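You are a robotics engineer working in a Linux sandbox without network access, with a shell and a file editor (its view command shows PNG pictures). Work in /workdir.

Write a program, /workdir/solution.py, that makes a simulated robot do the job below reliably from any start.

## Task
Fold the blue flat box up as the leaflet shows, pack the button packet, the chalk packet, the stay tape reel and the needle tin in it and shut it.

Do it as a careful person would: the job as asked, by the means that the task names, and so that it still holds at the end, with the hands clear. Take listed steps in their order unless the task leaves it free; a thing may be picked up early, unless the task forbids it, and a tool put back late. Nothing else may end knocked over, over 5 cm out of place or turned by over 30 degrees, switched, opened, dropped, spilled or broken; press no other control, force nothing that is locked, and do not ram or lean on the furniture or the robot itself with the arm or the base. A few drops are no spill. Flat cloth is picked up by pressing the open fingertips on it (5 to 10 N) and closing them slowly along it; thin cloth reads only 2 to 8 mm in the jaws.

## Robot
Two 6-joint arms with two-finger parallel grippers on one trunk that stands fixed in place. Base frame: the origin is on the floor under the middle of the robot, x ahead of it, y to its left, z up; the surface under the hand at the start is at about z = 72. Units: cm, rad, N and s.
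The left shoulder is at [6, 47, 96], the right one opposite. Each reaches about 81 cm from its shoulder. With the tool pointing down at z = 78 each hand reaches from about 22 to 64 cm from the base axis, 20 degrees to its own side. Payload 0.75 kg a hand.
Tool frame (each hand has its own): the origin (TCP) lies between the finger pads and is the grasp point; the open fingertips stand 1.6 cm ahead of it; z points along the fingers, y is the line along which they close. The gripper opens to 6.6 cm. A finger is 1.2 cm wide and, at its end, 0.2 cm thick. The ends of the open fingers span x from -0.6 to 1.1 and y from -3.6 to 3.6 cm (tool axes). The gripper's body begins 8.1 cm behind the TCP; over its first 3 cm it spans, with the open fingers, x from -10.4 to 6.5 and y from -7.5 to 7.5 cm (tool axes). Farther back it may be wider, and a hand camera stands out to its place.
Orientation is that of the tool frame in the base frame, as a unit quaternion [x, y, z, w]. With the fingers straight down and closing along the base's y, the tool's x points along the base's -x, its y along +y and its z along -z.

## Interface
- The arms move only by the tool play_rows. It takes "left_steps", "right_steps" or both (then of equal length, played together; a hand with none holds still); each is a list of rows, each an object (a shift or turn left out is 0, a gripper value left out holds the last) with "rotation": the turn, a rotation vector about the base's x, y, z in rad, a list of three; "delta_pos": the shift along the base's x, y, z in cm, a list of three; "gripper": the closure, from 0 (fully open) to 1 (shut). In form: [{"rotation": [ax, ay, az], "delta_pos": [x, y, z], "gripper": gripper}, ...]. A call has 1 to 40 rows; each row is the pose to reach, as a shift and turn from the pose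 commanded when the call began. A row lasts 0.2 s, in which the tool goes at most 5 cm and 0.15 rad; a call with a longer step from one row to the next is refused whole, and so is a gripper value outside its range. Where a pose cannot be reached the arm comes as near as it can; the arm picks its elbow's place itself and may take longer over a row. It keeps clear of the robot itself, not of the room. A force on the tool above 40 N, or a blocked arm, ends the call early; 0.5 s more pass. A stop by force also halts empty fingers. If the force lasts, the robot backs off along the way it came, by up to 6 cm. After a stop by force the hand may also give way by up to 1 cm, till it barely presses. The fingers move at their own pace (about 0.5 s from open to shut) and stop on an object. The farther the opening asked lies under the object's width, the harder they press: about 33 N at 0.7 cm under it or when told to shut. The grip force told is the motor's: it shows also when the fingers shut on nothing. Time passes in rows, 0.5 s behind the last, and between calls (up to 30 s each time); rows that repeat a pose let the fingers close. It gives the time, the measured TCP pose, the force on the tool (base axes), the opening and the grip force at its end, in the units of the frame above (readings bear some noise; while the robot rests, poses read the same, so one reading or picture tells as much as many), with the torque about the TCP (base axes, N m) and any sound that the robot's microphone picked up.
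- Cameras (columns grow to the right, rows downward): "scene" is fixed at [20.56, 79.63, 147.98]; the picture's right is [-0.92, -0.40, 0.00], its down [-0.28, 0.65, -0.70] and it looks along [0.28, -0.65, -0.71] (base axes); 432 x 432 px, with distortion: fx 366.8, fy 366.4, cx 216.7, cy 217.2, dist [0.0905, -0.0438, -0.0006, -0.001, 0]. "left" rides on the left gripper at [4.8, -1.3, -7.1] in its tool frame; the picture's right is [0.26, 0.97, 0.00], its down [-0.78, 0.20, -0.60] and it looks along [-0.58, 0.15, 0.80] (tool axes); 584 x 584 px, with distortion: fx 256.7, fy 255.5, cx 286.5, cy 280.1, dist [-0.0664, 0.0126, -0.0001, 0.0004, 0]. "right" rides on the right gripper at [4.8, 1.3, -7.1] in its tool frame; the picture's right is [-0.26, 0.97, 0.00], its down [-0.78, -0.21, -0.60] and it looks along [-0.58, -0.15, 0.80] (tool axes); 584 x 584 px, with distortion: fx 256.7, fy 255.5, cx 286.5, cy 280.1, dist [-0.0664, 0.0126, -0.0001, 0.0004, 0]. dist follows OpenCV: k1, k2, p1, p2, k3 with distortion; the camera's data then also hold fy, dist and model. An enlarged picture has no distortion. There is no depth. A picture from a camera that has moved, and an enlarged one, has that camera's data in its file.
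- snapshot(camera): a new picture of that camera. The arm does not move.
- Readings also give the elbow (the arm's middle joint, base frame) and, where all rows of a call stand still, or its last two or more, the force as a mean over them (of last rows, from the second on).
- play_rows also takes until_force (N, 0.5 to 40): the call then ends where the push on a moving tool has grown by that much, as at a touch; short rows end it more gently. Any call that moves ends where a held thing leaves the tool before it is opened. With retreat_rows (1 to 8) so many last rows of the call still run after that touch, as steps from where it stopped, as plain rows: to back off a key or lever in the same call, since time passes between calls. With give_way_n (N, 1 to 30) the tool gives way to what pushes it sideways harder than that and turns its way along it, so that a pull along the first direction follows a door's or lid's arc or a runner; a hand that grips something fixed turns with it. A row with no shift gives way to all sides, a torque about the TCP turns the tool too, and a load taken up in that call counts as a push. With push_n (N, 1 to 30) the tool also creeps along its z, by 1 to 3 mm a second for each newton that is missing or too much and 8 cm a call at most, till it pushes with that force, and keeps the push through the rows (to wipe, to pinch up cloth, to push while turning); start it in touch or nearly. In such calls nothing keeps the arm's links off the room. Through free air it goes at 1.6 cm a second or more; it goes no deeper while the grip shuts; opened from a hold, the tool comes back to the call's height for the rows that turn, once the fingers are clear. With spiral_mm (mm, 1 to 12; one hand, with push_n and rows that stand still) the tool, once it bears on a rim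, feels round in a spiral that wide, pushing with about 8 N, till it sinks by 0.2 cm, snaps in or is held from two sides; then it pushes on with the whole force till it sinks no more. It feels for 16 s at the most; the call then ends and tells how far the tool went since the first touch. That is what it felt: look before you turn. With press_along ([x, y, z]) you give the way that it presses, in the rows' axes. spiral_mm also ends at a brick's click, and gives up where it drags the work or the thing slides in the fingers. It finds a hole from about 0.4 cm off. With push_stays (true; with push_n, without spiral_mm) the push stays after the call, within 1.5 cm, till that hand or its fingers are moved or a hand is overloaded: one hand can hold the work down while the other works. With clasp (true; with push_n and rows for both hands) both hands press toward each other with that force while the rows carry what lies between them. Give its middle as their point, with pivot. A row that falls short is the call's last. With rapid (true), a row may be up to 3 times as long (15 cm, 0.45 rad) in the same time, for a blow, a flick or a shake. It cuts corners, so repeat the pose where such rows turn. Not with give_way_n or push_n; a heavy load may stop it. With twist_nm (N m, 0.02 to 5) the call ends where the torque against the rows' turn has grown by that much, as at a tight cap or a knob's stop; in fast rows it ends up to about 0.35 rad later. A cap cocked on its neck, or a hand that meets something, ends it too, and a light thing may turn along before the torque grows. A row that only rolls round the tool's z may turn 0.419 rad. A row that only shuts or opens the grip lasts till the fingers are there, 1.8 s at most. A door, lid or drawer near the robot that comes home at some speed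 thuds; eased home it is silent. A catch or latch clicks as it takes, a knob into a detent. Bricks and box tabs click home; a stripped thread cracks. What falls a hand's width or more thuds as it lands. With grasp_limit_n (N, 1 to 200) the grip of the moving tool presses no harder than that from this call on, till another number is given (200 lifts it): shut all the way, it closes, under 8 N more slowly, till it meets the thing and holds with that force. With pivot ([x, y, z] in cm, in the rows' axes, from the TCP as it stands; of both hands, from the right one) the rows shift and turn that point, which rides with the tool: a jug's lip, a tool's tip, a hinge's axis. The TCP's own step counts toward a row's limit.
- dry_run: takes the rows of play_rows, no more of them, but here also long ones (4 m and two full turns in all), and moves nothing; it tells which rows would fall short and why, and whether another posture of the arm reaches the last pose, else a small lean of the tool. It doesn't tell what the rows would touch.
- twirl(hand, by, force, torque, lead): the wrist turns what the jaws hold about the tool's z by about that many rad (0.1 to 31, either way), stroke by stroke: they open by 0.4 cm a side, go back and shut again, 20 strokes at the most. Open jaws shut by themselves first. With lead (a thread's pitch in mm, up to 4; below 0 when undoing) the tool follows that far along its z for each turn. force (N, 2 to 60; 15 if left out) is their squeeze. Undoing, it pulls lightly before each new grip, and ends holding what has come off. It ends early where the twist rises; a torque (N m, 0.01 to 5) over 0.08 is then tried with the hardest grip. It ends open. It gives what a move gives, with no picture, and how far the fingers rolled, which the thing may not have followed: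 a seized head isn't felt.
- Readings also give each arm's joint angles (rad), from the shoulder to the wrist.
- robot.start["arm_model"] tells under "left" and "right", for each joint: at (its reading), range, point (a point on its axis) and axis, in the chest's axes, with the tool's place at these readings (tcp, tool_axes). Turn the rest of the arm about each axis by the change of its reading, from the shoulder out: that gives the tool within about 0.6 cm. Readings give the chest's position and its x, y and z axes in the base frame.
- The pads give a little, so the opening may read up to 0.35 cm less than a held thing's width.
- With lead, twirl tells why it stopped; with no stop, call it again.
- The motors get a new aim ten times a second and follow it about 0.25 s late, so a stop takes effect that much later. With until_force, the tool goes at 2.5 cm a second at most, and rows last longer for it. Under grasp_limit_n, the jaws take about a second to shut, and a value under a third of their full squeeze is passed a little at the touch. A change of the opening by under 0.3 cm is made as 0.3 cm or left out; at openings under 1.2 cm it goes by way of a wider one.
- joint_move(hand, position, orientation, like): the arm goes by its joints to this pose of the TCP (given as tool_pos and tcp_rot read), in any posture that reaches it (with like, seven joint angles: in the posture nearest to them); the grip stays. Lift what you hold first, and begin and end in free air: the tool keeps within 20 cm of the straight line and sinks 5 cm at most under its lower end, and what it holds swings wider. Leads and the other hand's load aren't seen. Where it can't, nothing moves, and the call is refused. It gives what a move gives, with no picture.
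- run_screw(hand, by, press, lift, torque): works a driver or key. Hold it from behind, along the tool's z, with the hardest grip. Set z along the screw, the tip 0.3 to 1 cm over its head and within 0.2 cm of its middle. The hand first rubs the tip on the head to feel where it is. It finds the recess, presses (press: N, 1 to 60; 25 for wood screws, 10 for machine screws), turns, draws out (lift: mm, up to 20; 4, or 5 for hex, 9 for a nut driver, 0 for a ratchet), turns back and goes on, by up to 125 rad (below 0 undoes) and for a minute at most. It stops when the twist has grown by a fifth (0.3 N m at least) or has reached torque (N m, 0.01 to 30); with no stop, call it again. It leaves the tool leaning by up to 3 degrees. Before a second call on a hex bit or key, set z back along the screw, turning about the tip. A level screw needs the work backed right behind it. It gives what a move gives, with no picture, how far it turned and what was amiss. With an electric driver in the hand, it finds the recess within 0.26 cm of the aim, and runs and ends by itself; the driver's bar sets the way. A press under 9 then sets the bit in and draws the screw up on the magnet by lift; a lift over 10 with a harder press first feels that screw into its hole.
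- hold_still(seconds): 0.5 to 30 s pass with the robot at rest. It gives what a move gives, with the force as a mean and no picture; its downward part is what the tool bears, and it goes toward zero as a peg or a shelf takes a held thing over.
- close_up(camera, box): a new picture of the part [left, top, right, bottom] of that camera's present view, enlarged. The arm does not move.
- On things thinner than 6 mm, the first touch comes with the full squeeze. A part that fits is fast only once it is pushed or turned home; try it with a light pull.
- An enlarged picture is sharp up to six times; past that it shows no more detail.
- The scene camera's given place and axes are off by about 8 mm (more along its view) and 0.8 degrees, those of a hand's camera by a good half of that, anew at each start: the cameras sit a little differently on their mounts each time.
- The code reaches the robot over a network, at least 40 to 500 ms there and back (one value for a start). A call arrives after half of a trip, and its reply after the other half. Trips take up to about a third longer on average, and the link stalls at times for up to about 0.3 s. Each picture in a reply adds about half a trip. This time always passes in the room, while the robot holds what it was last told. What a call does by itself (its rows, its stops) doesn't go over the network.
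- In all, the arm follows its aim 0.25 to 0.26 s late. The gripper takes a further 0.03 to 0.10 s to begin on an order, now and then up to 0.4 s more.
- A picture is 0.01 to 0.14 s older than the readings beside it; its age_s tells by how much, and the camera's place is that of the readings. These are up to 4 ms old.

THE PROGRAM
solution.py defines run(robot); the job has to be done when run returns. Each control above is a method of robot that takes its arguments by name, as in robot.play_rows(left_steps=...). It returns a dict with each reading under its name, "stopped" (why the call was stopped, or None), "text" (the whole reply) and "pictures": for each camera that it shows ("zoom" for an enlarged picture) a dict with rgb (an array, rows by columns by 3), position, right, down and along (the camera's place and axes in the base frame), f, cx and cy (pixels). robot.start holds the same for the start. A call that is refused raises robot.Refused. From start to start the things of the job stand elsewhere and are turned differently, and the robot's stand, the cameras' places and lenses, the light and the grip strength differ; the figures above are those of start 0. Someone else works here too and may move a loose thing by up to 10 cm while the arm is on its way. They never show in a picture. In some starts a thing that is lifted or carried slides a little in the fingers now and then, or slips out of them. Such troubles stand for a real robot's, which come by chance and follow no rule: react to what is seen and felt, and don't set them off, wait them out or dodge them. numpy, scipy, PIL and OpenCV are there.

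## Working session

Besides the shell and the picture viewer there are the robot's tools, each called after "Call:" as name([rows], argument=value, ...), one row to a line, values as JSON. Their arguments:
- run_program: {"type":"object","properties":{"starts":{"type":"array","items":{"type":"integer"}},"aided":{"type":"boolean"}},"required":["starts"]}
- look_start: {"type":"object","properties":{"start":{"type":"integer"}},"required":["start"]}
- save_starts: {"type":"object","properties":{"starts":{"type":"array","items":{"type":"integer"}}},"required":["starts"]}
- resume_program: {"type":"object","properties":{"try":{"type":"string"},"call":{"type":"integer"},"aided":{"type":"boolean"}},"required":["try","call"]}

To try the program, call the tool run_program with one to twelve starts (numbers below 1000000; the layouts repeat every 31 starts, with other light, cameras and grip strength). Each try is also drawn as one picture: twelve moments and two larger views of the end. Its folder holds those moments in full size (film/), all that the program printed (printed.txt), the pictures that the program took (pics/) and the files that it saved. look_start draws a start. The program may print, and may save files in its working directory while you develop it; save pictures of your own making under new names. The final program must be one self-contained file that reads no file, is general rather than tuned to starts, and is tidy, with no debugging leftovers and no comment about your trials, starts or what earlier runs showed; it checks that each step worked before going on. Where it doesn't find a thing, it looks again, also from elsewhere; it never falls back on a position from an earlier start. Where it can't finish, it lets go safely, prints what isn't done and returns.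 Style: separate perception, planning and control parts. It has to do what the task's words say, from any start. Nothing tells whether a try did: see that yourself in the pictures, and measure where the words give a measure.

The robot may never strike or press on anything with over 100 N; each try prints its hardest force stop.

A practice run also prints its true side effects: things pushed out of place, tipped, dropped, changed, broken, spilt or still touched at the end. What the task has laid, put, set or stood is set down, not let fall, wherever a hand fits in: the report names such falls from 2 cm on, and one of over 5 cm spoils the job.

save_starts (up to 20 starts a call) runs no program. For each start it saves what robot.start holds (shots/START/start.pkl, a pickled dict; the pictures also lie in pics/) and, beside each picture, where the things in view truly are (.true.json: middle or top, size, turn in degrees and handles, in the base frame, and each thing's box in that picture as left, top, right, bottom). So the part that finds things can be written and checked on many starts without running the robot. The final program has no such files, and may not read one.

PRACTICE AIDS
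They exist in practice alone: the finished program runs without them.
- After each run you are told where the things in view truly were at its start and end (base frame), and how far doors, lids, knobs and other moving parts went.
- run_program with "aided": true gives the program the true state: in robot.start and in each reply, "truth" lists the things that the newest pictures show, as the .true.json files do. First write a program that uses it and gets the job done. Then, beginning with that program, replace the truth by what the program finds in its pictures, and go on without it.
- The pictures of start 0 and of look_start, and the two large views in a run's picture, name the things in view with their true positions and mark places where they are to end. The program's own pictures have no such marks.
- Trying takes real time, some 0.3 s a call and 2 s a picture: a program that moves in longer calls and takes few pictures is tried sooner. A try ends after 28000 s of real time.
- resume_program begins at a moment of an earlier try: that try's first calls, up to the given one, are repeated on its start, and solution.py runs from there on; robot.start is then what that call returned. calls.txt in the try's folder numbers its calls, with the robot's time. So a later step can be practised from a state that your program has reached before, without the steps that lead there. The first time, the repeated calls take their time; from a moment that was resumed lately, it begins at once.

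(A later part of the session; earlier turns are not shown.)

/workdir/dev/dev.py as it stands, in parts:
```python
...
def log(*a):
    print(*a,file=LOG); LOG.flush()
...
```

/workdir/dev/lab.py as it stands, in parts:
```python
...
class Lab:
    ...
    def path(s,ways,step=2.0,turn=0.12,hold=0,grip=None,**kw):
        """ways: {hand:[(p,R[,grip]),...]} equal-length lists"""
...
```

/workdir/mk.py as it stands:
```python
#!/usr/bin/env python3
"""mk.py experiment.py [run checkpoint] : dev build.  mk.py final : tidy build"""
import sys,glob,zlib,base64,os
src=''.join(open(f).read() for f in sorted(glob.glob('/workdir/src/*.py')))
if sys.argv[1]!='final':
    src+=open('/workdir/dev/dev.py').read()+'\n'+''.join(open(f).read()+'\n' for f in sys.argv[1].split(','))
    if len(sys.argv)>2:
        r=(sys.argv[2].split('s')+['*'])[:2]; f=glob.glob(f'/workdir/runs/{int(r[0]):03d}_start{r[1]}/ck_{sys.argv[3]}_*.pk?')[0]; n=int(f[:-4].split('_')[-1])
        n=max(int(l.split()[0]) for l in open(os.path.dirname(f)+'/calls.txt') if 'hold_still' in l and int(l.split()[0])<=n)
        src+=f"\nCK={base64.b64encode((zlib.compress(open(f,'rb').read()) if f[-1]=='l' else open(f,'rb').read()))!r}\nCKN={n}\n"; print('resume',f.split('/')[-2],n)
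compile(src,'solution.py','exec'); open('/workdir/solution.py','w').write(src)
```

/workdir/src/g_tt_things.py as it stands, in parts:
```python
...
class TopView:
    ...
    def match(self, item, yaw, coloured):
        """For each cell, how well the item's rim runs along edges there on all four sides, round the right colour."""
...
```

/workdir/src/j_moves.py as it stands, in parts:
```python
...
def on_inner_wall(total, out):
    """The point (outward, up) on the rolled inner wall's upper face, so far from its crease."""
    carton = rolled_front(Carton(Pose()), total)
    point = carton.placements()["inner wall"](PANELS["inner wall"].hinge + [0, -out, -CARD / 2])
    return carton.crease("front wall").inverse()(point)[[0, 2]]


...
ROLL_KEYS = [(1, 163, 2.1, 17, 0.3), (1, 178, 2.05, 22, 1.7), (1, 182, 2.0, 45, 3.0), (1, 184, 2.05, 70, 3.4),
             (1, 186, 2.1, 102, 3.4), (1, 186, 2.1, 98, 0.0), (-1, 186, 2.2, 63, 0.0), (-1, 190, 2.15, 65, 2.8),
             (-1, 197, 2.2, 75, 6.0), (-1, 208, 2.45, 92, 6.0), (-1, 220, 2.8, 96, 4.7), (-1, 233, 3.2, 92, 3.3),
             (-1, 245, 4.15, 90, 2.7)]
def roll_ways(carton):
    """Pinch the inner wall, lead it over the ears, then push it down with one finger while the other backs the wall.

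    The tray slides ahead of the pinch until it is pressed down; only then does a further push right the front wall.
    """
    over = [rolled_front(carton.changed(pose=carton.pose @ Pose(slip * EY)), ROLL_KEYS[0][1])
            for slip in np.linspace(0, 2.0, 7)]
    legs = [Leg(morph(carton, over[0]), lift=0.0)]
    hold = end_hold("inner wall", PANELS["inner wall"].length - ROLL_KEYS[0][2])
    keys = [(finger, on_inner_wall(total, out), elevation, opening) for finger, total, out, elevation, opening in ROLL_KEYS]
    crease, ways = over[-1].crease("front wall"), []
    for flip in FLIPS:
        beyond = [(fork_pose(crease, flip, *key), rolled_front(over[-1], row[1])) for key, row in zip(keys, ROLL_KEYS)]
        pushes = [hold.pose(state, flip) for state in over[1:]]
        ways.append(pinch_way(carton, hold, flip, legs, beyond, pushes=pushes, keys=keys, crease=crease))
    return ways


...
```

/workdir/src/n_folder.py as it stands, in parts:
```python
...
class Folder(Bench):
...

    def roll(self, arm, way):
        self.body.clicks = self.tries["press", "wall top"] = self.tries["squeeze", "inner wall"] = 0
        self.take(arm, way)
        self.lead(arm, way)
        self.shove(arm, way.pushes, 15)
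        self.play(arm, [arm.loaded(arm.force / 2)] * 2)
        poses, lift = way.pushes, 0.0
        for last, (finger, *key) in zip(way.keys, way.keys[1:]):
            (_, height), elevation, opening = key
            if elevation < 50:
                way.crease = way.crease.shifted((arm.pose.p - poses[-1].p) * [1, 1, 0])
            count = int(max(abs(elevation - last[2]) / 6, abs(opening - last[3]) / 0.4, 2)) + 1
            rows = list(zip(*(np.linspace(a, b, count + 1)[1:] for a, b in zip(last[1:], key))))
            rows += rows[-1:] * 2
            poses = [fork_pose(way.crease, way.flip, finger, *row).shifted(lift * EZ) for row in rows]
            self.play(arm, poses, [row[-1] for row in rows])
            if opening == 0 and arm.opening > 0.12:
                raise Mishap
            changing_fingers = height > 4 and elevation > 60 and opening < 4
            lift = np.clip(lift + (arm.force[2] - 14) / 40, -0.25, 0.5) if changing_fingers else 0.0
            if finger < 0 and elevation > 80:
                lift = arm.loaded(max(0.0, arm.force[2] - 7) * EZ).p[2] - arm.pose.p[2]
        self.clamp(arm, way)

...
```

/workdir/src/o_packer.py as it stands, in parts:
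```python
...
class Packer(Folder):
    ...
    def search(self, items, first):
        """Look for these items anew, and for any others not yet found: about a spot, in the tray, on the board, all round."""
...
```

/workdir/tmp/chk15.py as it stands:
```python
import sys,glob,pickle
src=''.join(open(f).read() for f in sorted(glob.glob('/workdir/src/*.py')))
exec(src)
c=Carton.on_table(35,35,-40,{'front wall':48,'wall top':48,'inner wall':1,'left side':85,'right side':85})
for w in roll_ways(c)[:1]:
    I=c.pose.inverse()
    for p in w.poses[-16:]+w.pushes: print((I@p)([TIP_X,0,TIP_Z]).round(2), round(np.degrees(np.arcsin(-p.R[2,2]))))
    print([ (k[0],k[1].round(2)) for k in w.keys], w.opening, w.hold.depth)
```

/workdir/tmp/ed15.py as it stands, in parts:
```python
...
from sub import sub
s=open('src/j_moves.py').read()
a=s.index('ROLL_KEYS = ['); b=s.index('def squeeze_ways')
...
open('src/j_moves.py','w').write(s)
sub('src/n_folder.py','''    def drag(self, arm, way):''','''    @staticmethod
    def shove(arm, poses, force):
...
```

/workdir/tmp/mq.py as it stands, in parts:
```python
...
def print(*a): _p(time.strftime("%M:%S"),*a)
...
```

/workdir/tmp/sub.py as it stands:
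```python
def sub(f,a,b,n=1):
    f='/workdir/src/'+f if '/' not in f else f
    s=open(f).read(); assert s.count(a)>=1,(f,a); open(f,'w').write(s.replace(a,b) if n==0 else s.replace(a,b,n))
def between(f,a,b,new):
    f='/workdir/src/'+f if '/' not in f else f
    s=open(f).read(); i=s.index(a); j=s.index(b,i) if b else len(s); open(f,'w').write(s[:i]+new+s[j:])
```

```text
truly, at the start (base frame, cm): blue flat box middle [50.0, 28.4, 72.1], turned 4.0 degrees; button packet middle [41.4, -10.0, 73.6], turned 4.0 degrees; blue flat box inside top [50.0, 28.5, 72.3], turned 4.0 degrees; chalk packet middle [49.4, -0.9, 73.6], turned 4.0 degrees; stay tape reel middle [50.0, -9.5, 73.6], turned 4.0 degrees; needle tin middle [40.8, -1.4, 73.6], turned 4.0 degrees; trimmings board middle [45.4, -5.5, 72.4], turned 4.0 degrees; blue flat box left front ear middle [39.3, 17.5, 72.1], turned to -0.0 degrees (shut 90.0, open 0.0); blue flat box left side middle [38.6, 27.5, 72.1], turned to 0.0 degrees (shut 90.0, open 0.0); blue flat box inner wall middle [51.2, 13.3, 72.1], turned to 0.0 degrees (shut 90.0, open 0.0); blue flat box wall top middle [51.0, 15.9, 72.1], turned to -0.0 degrees (shut 90.0, open 0.0); blue flat box front wall middle [50.8, 18.6, 72.1], turned to -0.0 degrees (shut 90.0, open 0.0); blue flat box left back ear middle [37.8, 37.2, 72.1], turned to 0.0 degrees (shut 90.0, open 0.0); blue flat box back wall middle [49.3, 38.1, 72.1], turned to -0.0 degrees (shut 90.0, open 0.0); blue flat box right front ear middle [62.3, 19.3, 72.1], turned to -0.0 degrees (shut 90.0, open 0.0)
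truly, at the end (base frame, cm): blue flat box middle [37.6, 39.8, 72.2], turned -33.0 degrees; button packet middle [41.4, -10.0, 73.6], turned 4.0 degrees; blue flat box inside top [37.7, 39.9, 72.3], turned -33.0 degrees; chalk packet middle [49.4, -0.9, 73.6], turned 4.0 degrees; needle tin middle [40.8, -1.4, 73.6], turned 4.0 degrees; blue flat box back wall middle [43.0, 48.0, 72.2], turned to -0.0 degrees (shut 90.0, open 0.0); blue flat box right back ear middle [50.7, 42.8, 74.5], turned to -0.9 degrees (shut 90.0, open 0.0); blue flat box left back ear middle [35.3, 53.0, 74.5], turned to -0.9 degrees (shut 90.0, open 0.0); blue flat box right side middle [45.3, 34.7, 74.5], turned to 88.7 degrees (shut 90.0, open 0.0); blue flat box lid middle [48.1, 55.7, 72.1], turned to 0.0 degrees (shut 90.0, open 0.0); blue flat box left side middle [30.0, 44.8, 74.5], turned to 88.7 degrees (shut 90.0, open 0.0); blue flat box wall top middle [33.7, 33.8, 76.9], turned to 79.0 degrees (shut 90.0, open 0.0); blue flat box inner wall middle [34.0, 34.2, 74.7], turned to 99.9 degrees (shut 90.0, open 0.0); blue flat box front wall middle [33.6, 33.6, 74.5], turned to 89.5 degrees (shut 90.0, open 0.0); blue flat box right lid wing middle [57.0, 50.2, 72.2], turned to 0.3 degrees (shut 90.0, open 0.0); blue flat box left lid wing middle [39.5, 61.7, 72.2], turned to 0.3 degrees (shut 90.0, open 0.0)
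truly, parts that move: blue flat box left front ear turns from 90 (shut) to 0 (open) degrees: -0 at the start, -8.9 to 148.4 on the way, 89.6 at the end; blue flat box left side turns from 90 (shut) to 0 (open) degrees: 0 at the start, 0 to 140.5 on the way, 88.7 at the end; blue flat box inner wall turns from 90 (shut) to 0 (open) degrees: 0 at the start, -3.7 to 108.4 on the way, 99.9 at the end; blue flat box wall top turns from 90 (shut) to 0 (open) degrees: -0 at the start, -0 to 97.6 on the way, 79 at the end; blue flat box front wall turns from 90 (shut) to 0 (open) degrees: -0 at the start, -0 to 91.6 on the way, 89.5 at the end; blue flat box left back ear turns from 90 (shut) to 0 (open) degrees: 0 at the start, -9.2 to 0 on the way, -0.9 at the end; blue flat box back wall turns from 90 (shut) to 0 (open) degrees: -0 at the start, -1.3 to 0.9 on the way, -0 at the end; blue flat box right front ear turns from 90 (shut) to 0 (open) degrees: -0 at the start, -6.7 to 151.7 on the way, 89.6 at the end
Traceback (most recent call last):
  File "solution.py", line 2949, in run
    _run(robot); raise SystemError('end of the roll experiment')
                 ^^^^^^^^^^^^^^^^^^^^^^^^^^^^^^^^^^^^^^^^^^^^^^^
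SystemError: end of the roll experiment

start 68: the program crashed; ended at 776 s after 423 calls; force stops 0; side effects: none; picture: runs/091_start68/film.png
truly, at the start (base frame, cm): blue flat box middle [49.8, 35.4, 72.1], turned 25.0 degrees; button packet middle [38.9, 1.6, 73.6], turned -64.0 degrees; blue flat box inside top [49.8, 35.5, 72.3], turned 25.0 degrees; chalk packet middle [50.4, -2.4, 73.6], turned -64.0 degrees; stay tape reel middle [42.6, -6.1, 73.6], turned -64.0 degrees; needle tin middle [46.6, 5.4, 73.6], turned -64.0 degrees; trimmings board middle [44.6, -0.4, 72.4], turned -64.0 degrees; blue flat box left front ear middle [43.5, 21.5, 72.1], turned to -0.0 degrees (shut 90.0, open 0.0); blue flat box left side middle [39.4, 30.6, 72.1], turned to 0.0 degrees (shut 90.0, open 0.0); blue flat box left back ear middle [35.3, 39.4, 72.1], turned to 0.0 degrees (shut 90.0, open 0.0); blue flat box front wall middle [53.9, 26.5, 72.1], turned to -0.0 degrees (shut 90.0, open 0.0); blue flat box wall top middle [55.0, 24.1, 72.1], turned to -0.0 degrees (shut 90.0, open 0.0); blue flat box inner wall middle [56.1, 21.7, 72.1], turned to 0.0 degrees (shut 90.0, open 0.0); blue flat box back wall middle [45.8, 44.3, 72.1], turned to -0.0 degrees (shut 90.0, open 0.0); blue flat box left lid wing middle [32.3, 48.6, 72.1], turned to 0.0 degrees (shut 90.0, open 0.0); blue flat box right front ear middle [64.5, 31.1, 72.1], turned to -0.0 degrees (shut 90.0, open 0.0)
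truly, at the end (base frame, cm): blue flat box middle [40.0, 38.4, 72.2], turned -27.0 degrees; button packet middle [38.9, 1.6, 73.6], turned -64.0 degrees; blue flat box inside top [40.0, 38.6, 72.3], turned -27.0 degrees; chalk packet middle [50.4, -2.4, 73.6], turned -64.0 degrees; stay tape reel middle [42.6, -6.1, 73.6], turned -64.0 degrees; needle tin middle [46.6, 5.4, 73.6], turned -64.0 degrees; blue flat box right back ear middle [52.6, 42.9, 74.5], turned to -1.0 degrees (shut 90.0, open 0.0); blue flat box back wall middle [44.4, 47.1, 72.2], turned to -0.1 degrees (shut 90.0, open 0.0); blue flat box left back ear middle [36.1, 51.3, 74.5], turned to -0.9 degrees (shut 90.0, open 0.0); blue flat box right side middle [48.2, 34.3, 74.5], turned to 88.6 degrees (shut 90.0, open 0.0); blue flat box lid middle [48.6, 55.4, 72.1], turned to 0.1 degrees (shut 90.0, open 0.0); blue flat box left side middle [31.8, 42.6, 74.5], turned to 88.6 degrees (shut 90.0, open 0.0); blue flat box wall top middle [36.8, 32.1, 76.9], turned to 77.8 degrees (shut 90.0, open 0.0); blue flat box inner wall middle [36.9, 32.4, 74.7], turned to 101.1 degrees (shut 90.0, open 0.0); blue flat box right lid wing middle [58.0, 50.9, 72.2], turned to 0.3 degrees (shut 90.0, open 0.0); blue flat box front wall middle [36.6, 31.8, 74.5], turned to 89.5 degrees (shut 90.0, open 0.0)
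truly, parts that move: blue flat box left front ear turns from 90 (shut) to 0 (open) degrees: -0 at the start, -9.2 to 150.3 on the way, 89.6 at the end; blue flat box left side turns from 90 (shut) to 0 (open) degrees: 0 at the start, 0 to 140.6 on the way, 88.6 at the end; blue flat box left back ear turns from 90 (shut) to 0 (open) degrees: 0 at the start, -9.5 to 0 on the way, -0.9 at the end; blue flat box front wall turns from 90 (shut) to 0 (open) degrees: -0 at the start, -0 to 92.8 on the way, 89.5 at the end; blue flat box wall top turns from 90 (shut) to 0 (open) degrees: -0 at the start, -0 to 97.7 on the way, 77.8 at the end; blue flat box inner wall turns from 90 (shut) to 0 (open) degrees: 0 at the start, -1.3 to 108.6 on the way, 101.1 at the end; blue flat box back wall turns from 90 (shut) to 0 (open) degrees: -0 at the start, -1.4 to 1.7 on the way, -0.1 at the end; blue flat box left lid wing turns from 90 (shut) to 0 (open) degrees: 0 at the start, 0 to 0.3 on the way, 0.3 at the end
Traceback (most recent call last):
  File "solution.py", line 2949, in run
    _run(robot); raise SystemError('end of the roll experiment')
                 ^^^^^^^^^^^^^^^^^^^^^^^^^^^^^^^^^^^^^^^^^^^^^^^
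SystemError: end of the roll experiment
```

```bash
cd /workdir; cat > tmp/rl3.py <<'EOF'
import re,sys
for s in sys.argv[1:]:
    print('==',s,end=' '); row=[]; v=''
    for l in open(f'/workdir/runs/091_start{s}/log.txt'):
        if l.startswith(('began','end','TROUBLE','Traceback')): print(l.strip()[:80])
        if l.lstrip().startswith('!') and 'click' not in l: print(l.strip()[:130])
        if l.startswith('VARIANT'): v=l.split()[1]; row=[]
        m=re.search(r'l (\w+/\w+) tip \[\s*(\S+)\s+(\S+)\s+(\S+)\s*\] el (\d+) B \[\s*(\S+)\s+(\S+)\s*\](\d+) F \[\s*(\S+)\s+(\S+)\s+(\S+?)\s*\].* w (\S+) \| (.*)',l)
        if m and m[1] in('play/lead','play/roll','glide/shove'):
            a=dict(re.findall(r'(\w+)=(-?\d+)',m[13])); row.append((m[1],float(m[3])-float(m[7]),float(m[11]),a.get('FW'),a.get('WT'),a.get('IW')))
        if re.match(r'm\d+ #\d+ roll',l):
            L=[r for r in row if r[0]=='play/lead'][-1:]; S=[r for r in row if r[0]=='glide/shove']; R=[r for r in row if r[0]=='play/roll']
            print(f'  {v[:4]}',*[f'{r[3]}/{r[4]}/{r[5]}' for r in L],'S',*[f'{r[3]}' for r in S],f'F{S[-1][2]:.0f}' if S else '','R',*[f'{r[3]}:{r[2]:.0f}' for r in R[:11]],'rel',*[f'{r[1]:.1f}' for r in R[6:9]],'->',*re.findall(r'MISHAP\S+|FW\S+|WT\S+|IW\S+',l[12:]))
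EOF
python3 tmp/rl3.py 23 97 98 64 21 22 74 63 71 68
```

```text
== 23 began 18
! 67 play_rows stopped in row 2 (left hand): the held thing left the tool; the commanded pose is now the measured one []
  mid 80/75/8 S 85 89 92 92 92 92 F14 R 91:4 87:2 87:2 89:3 90:2 86:2 86:4 89:-0 86:-1 87:1 rel -3.9 -4.1 -5.5 -> MISHAP:clamp/roll FW54 WT41/56 IW16/0
  deep 79/76/5 S 80 84 85 92 92 92 F15 R 86:3 78:4 79:4 78:3 80:4 80:3 78:7 78:14 79:19 87:5 87:5 rel -5.5 -6.7 -8.2 -> FW90 WT90/78 IW90/100
end #488 clock 928.0 real 1265
== 97 began 46
! 40 play_rows stopped in row 2 (left hand): the held thing left the tool; the commanded pose is now the measured one []
! 41 play_rows stopped in row 1 (left hand): the held thing left the tool; the commanded pose is now the measured one []
! 68 play_rows stopped in row 2 (left hand): the held thing left the tool; the commanded pose is now the measured one []
! 132 play_rows stopped in row 2 (left hand): the held thing left the tool; the commanded pose is now the measured one []
! 157 play_rows stopped in row 2 (left hand): the held thing left the tool; the commanded pose is now the measured one []
  deep 83/72/7 S 83 88 91 92 92 92 F14 R 89:4 84:1 83:2 85:0 88:2 84:4 82:4 90:1 87:-1 87:5 rel -5.4 -5.8 -7.3 -> MISHAP:clamp/roll FW53 WT54/57 IW4
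! 351 play_rows stopped in row 6 (left hand): the held thing left the tool; the commanded pose is now the measured one []
! 353 play_rows stopped in row 4 (left hand): the held thing left the tool; the commanded pose is now the measured one []
  mid 77/82/4 S 78 81 86 88 91 91 F16 R 90:6 84:1 83:1 83:1 84:0 82:1 80:4 90:0 86:-0 87:1 87:6 rel -4.6 -5.0 -6.6 -> FW90 WT90/80 IW90/99
end #365 clock 682.9 real 974
== 98 began 30
! 41 play_rows stopped in row 2 (left hand): the held thing left the tool; the commanded pose is now the measured one []
! 67 play_rows stopped in row 2 (left hand): the held thing left the tool; the commanded pose is now the measured one []
! 134 play_rows stopped in row 2 (left hand): the held thing left the tool; the commanded pose is now the measured one []
! 159 play_rows stopped in row 2 (left hand): the held thing left the tool; the commanded pose is now the measured one []
  deep 82/72/7 S 84 88 91 92 92 92 F14 R 90:4 84:3 85:2 87:4 86:2 84:4 83:6 84:5 84:7 84:12 rel -5.0 -6.3 -7.9 -> MISHAP:clamp/roll FW55 WT55 IW7/11
! 354 play_rows stopped in row 5 (left hand): the held thing left the tool; the commanded pose is now the measured one []
  mid 76/74/13 S 79 84 88 91 91 91 F14 R 90:5 82:0 81:-0 82:1 83:1 82:1 80:4 86:-2 86:-2 86:1 89:4 rel -4.1 -4.7 -5.9 -> FW90 WT90/79 IW90/100
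end #365 clock 706.9 real 1047
== 64 began 33
! 44 play_rows stopped in row 2 (left hand): the held thing left the tool; the commanded pose is now the measured one []
! 70 play_rows stopped in row 2 (left hand): the held thing left the tool; the commanded pose is now the measured one []
! 154 play_rows stopped in row 2 (left hand): the held thing left the tool; the commanded pose is now the measured one []
! 180 play_rows stopped in row 2 (left hand): the held thing left the tool; the commanded pose is now the measured one []
  mid 84/70/8 S 86 88 91 91 91 91 F15 R 91:3 87:1 87:1 88:2 91:2 86:2 86:4 88:0 86:1 87:-1 rel -4.6 -5.3 -6.6 -> MISHAP:clamp/roll FW49/53 WT56 IW34/1
  deep S  R rel -> MISHAP:take/roll FW48 WT39/53 IW17/1
! 393 play_rows stopped in row 6 (left hand): the held thing left the tool; the commanded pose is now the measured one []
  mid 78/79/6 S 80 84 87 91 91 91 F13 R 91:5 83:-0 83:0 83:-0 85:2 83:-1 82:4 87:-0 86:-0 87:1 87:6 rel -4.5 -5.3 -6.6 -> FW90 WT90/79 IW90/100
end #406 clock 825.0 real 1139
== 21 began 34
! 63 play_rows stopped in row 2 (left hand): the held thing left the tool; the commanded pose is now the measured one []
! 151 play_rows  ["left hand out of reach, approached as far as the arm can: row 2 (row 2: the arm can't take that pose from this 
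! 152 play_rows  ["left hand out of reach, approached as far as the arm can: row 1 (row 1: the arm can't take that pose from this 
! 196 play_rows stopped in row 2 (left hand): the held thing left the tool; the commanded pose is now the measured one []
  mid 86/67/8 S 87 89 92 92 92 92 F9 R 92:5 91:2 91:2 91:4 88:4 88:5 86:3 90:1 85:3 86:5 rel -5.2 -4.9 -6.2 -> MISHAP:clamp/roll FW54 WT48/56 IW7/-0
! 426 play_rows stopped in row 4 (left hand): the held thing left the tool; the commanded pose is now the measured one []
  deep 77/78/5 S 78 79 79 82 84 91 F12 R 91:3 86:2 83:1 85:3 78:5 80:6 77:5 78:10 78:19 81:23 82:14 rel -6.1 -7.4 -9.0 -> FW90 WT90/80 IW90/99
end #438 clock 852.0 real 1179
== 22 began 17
! 66 play_rows stopped in row 2 (left hand): the held thing left the tool; the commanded pose is now the measured one []
! 105 play_rows stopped in row 1 (left hand): the force on the tool passed its limit at 40 N (the readings are from after the stop
  deep 81/74/7 S 82 86 88 92 92 92 F12 R 91:5 89:1 88:2 91:1 87:4 85:6 81:5 91:3 89:3 90:4 rel -5.1 -5.3 -6.5 -> MISHAP:clamp/roll FW54 WT45/56 IW13/1
  mid 78/80/5 S 79 82 87 91 91 91 F11 R 91:4 86:-1 84:-0 86:0 87:3 86:5 84:4 90:-1 87:0 87:4 88:7 rel -4.2 -4.6 -6.0 -> FW90 WT90/80 IW90/99
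end #502 clock 861.2 real 1223
== 74 began 19
! 65 play_rows stopped in row 2 (left hand): the held thing left the tool; the commanded pose is now the measured one []
! 181 play_rows stopped in row 2 (left hand): the held thing left the tool; the commanded pose is now the measured one []
  deep 82/72/8 S 84 89 92 92 92 92 F13 R 90:3 81:2 81:2 83:1 84:2 81:6 80:7 81:9 82:12 83:14 rel -5.9 -7.1 -8.6 -> MISHAP:clamp/roll FW53 WT57/53 IW12/16
! 424 play_rows stopped in row 3 (left hand): the held thing left the tool; the commanded pose is now the measured one []
  mid 74/70/19 S 73 75 79 87 91 91 F12 R 90:6 80:1 79:1 79:-0 82:-1 78:1 77:4 86:-0 85:-1 85:-0 88:4 rel -4.6 -5.0 -6.2 -> FW90 WT90/79 IW90/100
end #435 clock 846.2 real 1182
== 63 began 49
! 76 play_rows stopped in row 2 (left hand): the held thing left the tool; the commanded pose is now the measured one []
! 153 play_rows stopped in row 2 (left hand): the held thing left the tool; the commanded pose is now the measured one []
  deep 84/68/8 S 85 86 88 91 91 91 F9 R 91:4 91:1 91:1 91:2 89:5 87:6 86:4 90:-0 83:2 86:5 rel -5.0 -5.0 -6.5 -> MISHAP:clamp/roll FW52 WT52/56 IW9/1
! 388 play_rows stopped in row 5 (left hand): the held thing left the tool; the commanded pose is now the measured one []
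  mid 78/79/5 S 79 79 83 85 91 91 F10 R 91:5 88:0 88:1 86:1 80:3 82:5 80:4 89:3 86:2 86:5 88:6 rel -4.8 -5.0 -6.1 -> FW90 WT90/80 IW90/98
end #400 clock 893.7 real 1188
== 71 began 19
! 42 play_rows stopped in row 2 (left hand): the held thing left the tool; the commanded pose is now the measured one []
! 67 play_rows stopped in row 2 (left hand): the held thing left the tool; the commanded pose is now the measured one []
! 88 play_rows stopped in row 3 (left hand): the held thing left the tool; the commanded pose is now the measured one []
! 160 play_rows stopped in row 2 (left hand): the held thing left the tool; the commanded pose is now the measured one []
  mid 81/73/8 S 82 88 92 92 92 92 F16 R 91:3 89:1 90:1 89:1 91:4 88:5 87:5 89:-0 89:-2 88:5 rel -4.9 -5.5 -6.7 -> MISHAP:clamp/roll FW54 WT40/56 IW19/1
  deep 74/85/4 S 76 79 87 91 91 91 F14 R 88:4 82:1 83:0 84:2 84:2 82:4 81:6 84:5 84:4 84:10 88:6 rel -5.1 -6.4 -7.9 -> FW90 WT90/79 IW90/100
end #365 clock 800.0 real 1102
== 68 began 33
! 41 play_rows stopped in row 2 (left hand): the held thing left the tool; the commanded pose is now the measured one []
! 66 play_rows stopped in row 2 (left hand): the held thing left the tool; the commanded pose is now the measured one []
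! 155 play_rows stopped in row 2 (left hand): the held thing left the tool; the commanded pose is now the measured one []
  mid 79/76/8 S 81 86 90 92 92 92 F13 R 91:4 90:1 90:1 90:1 91:4 87:4 86:4 90:-1 86:-0 86:3 rel -4.3 -4.7 -6.1 -> MISHAP:clamp/roll FW55 WT46/55 IW10/1
! 412 play_rows stopped in row 4 (left hand): the held thing left the tool; the commanded pose is now the measured one []
  deep 79/78/5 S 80 81 87 91 91 91 F12 R 91:6 85:1 84:2 86:3 87:3 83:5 83:7 84:6 84:6 84:9 88:5 rel -5.2 -6.3 -7.9 -> FW90 WT90/78 IW90/101
end #423 clock 775.6 real 1069
```

```bash
cd /workdir; python3 - <<'EOF'
import sys; sys.path.insert(0,'tmp')
from sub import sub
sub('n_folder.py','''    def roll(self, arm, way):
''','''    def roll(self, arm, way):
        """The tray slides along with the hand at first, so the later keys start from where the hand has got to."""
''')
sub('j_moves.py','''    keys = [(finger, on_inner_wall(total, out), elevation, opening) for finger, total, out, elevation, opening in ROLL_KEYS]
''','''    keys = [(finger, on_inner_wall(total, out), *tool) for finger, total, out, *tool in ROLL_KEYS]
''')
EOF
./mk.py final; cp solution.py bak/final_092.py; diff bak/final_087.py solution.py; python3 tmp/chk15.py | tail -1 | cut -c1-200; grep -n "def persist" -A22 src/m_bench.py; grep -n "open(\|truth\|pickle" solution.py
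```

```text
1403,1405c1403,1405
< ROLL_KEYS = [(1, 163, 2.55, 17, 0.3), (1, 179, 2.5, 22, 1.6), (1, 184, 2.4, 45, 2.7), (1, 187, 2.4, 70, 3.0),
<              (1, 191, 2.4, 101, 3.0), (1, 191, 2.4, 97, 0.0), (-1, 191, 2.5, 62, 0.0), (-1, 193, 2.45, 64, 2.8),
<              (-1, 197, 2.6, 74, 6.2), (-1, 204, 2.85, 92, 6.2), (-1, 216, 3.0, 96, 4.8), (-1, 231, 3.3, 92, 3.3),
---
> ROLL_KEYS = [(1, 163, 2.1, 17, 0.3), (1, 178, 2.05, 22, 1.7), (1, 182, 2.0, 45, 3.0), (1, 184, 2.05, 70, 3.4),
>              (1, 186, 2.1, 102, 3.4), (1, 186, 2.1, 98, 0.0), (-1, 186, 2.2, 63, 0.0), (-1, 190, 2.15, 65, 2.8),
>              (-1, 197, 2.2, 75, 6.0), (-1, 208, 2.45, 92, 6.0), (-1, 220, 2.8, 96, 4.7), (-1, 233, 3.2, 92, 3.3),
1414,1415c1414,1418
<     over = [rolled_front(carton.changed(pose=carton.pose @ Pose(slip * EY)), ROLL_KEYS[0][1]) for slip in (0, 0.55, 1.1)]
<     legs = [Leg(morph(carton, over[0]), lift=0.0, press=15), Leg(over)]
---
>     over = [rolled_front(carton.changed(pose=carton.pose @ Pose(slip * EY)), ROLL_KEYS[0][1])
>             for slip in np.linspace(0, 2.0, 7)]
>     legs = [Leg(morph(carton, over[0]), lift=0.0)]
>     hold = end_hold("inner wall", PANELS["inner wall"].length - ROLL_KEYS[0][2])
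>     keys = [(finger, on_inner_wall(total, out), *tool) for finger, total, out, *tool in ROLL_KEYS]
1418,1419d1420
<         keys = [(finger, on_inner_wall(total, out), elevation, opening)
<                 for finger, total, out, elevation, opening in ROLL_KEYS]
1421c1422,1423
<         ways.append(pinch_way(carton, end_hold("inner wall", 1.9), flip, legs, beyond, keys=keys, crease=crease))
---
>         pushes = [hold.pose(state, flip) for state in over[1:]]
>         ways.append(pinch_way(carton, hold, flip, legs, beyond, pushes=pushes, keys=keys, crease=crease))
2322a2325,2332
>     @staticmethod
>     def shove(arm, poses, force):
>         """Go through the poses, at the height at which the tool bears down with this force."""
>         for pose in poses:
>             height = arm.pose.p[2] + np.clip((arm.force[2] - force) / 30, -0.3, 0.3)
>             if not arm.glide(Pose([*pose.p[:2], height], pose.R), step=1.0):
>                 raise Mishap
> 
2327,2330c2337
<         for pose in way.poses[2::2] + way.poses[-1:] * 3:
<             aim = Pose([*pose.p[:2], arm.pose.p[2] + np.clip((arm.force[2] - 14) / 30, -0.3, 0.3)], pose.R)
<             if not arm.glide(aim, step=1.0):
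<                 raise Mishap
---
>         self.shove(arm, way.poses[2::2] + way.poses[-1:] * 3, 14)
2335c2342
<         """A slippery tray creeps outward while the fingers change over, so further tries follow it by a little."""
---
>         """The tray slides along with the hand at first, so the later keys start from where the hand has got to."""
2339,2341c2346,2348
<         lag, lift = arm.pose.p - way.hold.pose(way.legs[-1].states[-1], way.flip).p, 0.0
<         way.crease = way.crease.shifted(lag * [1, 1, 0])
<         creep = 0.3 * ((self.tries["roll", "inner wall"] - 1) % 3)
---
>         self.shove(arm, way.pushes, 15)
>         self.play(arm, [arm.loaded(arm.force / 2)] * 2)
>         poses, lift = way.pushes, 0.0
2344,2345c2351,2352
<             if 0 in (opening, last[3]):
<                 way.crease = way.crease.shifted(creep * way.crease.R[:, 0])
---
>             if elevation < 50:
>                 way.crease = way.crease.shifted((arm.pose.p - poses[-1].p) * [1, 1, 0])
[(1, array([-2.55,  5.85])), (1, array([-2.67,  5.24])), (1, array([-2.64,  5.08])), (1, array([-2.69,  5.  ])), (1, array([-2.74,  4.91])), (1, array([-2.74,  4.91])), (-1, array([-2.84,  4.9 ])), (-
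```

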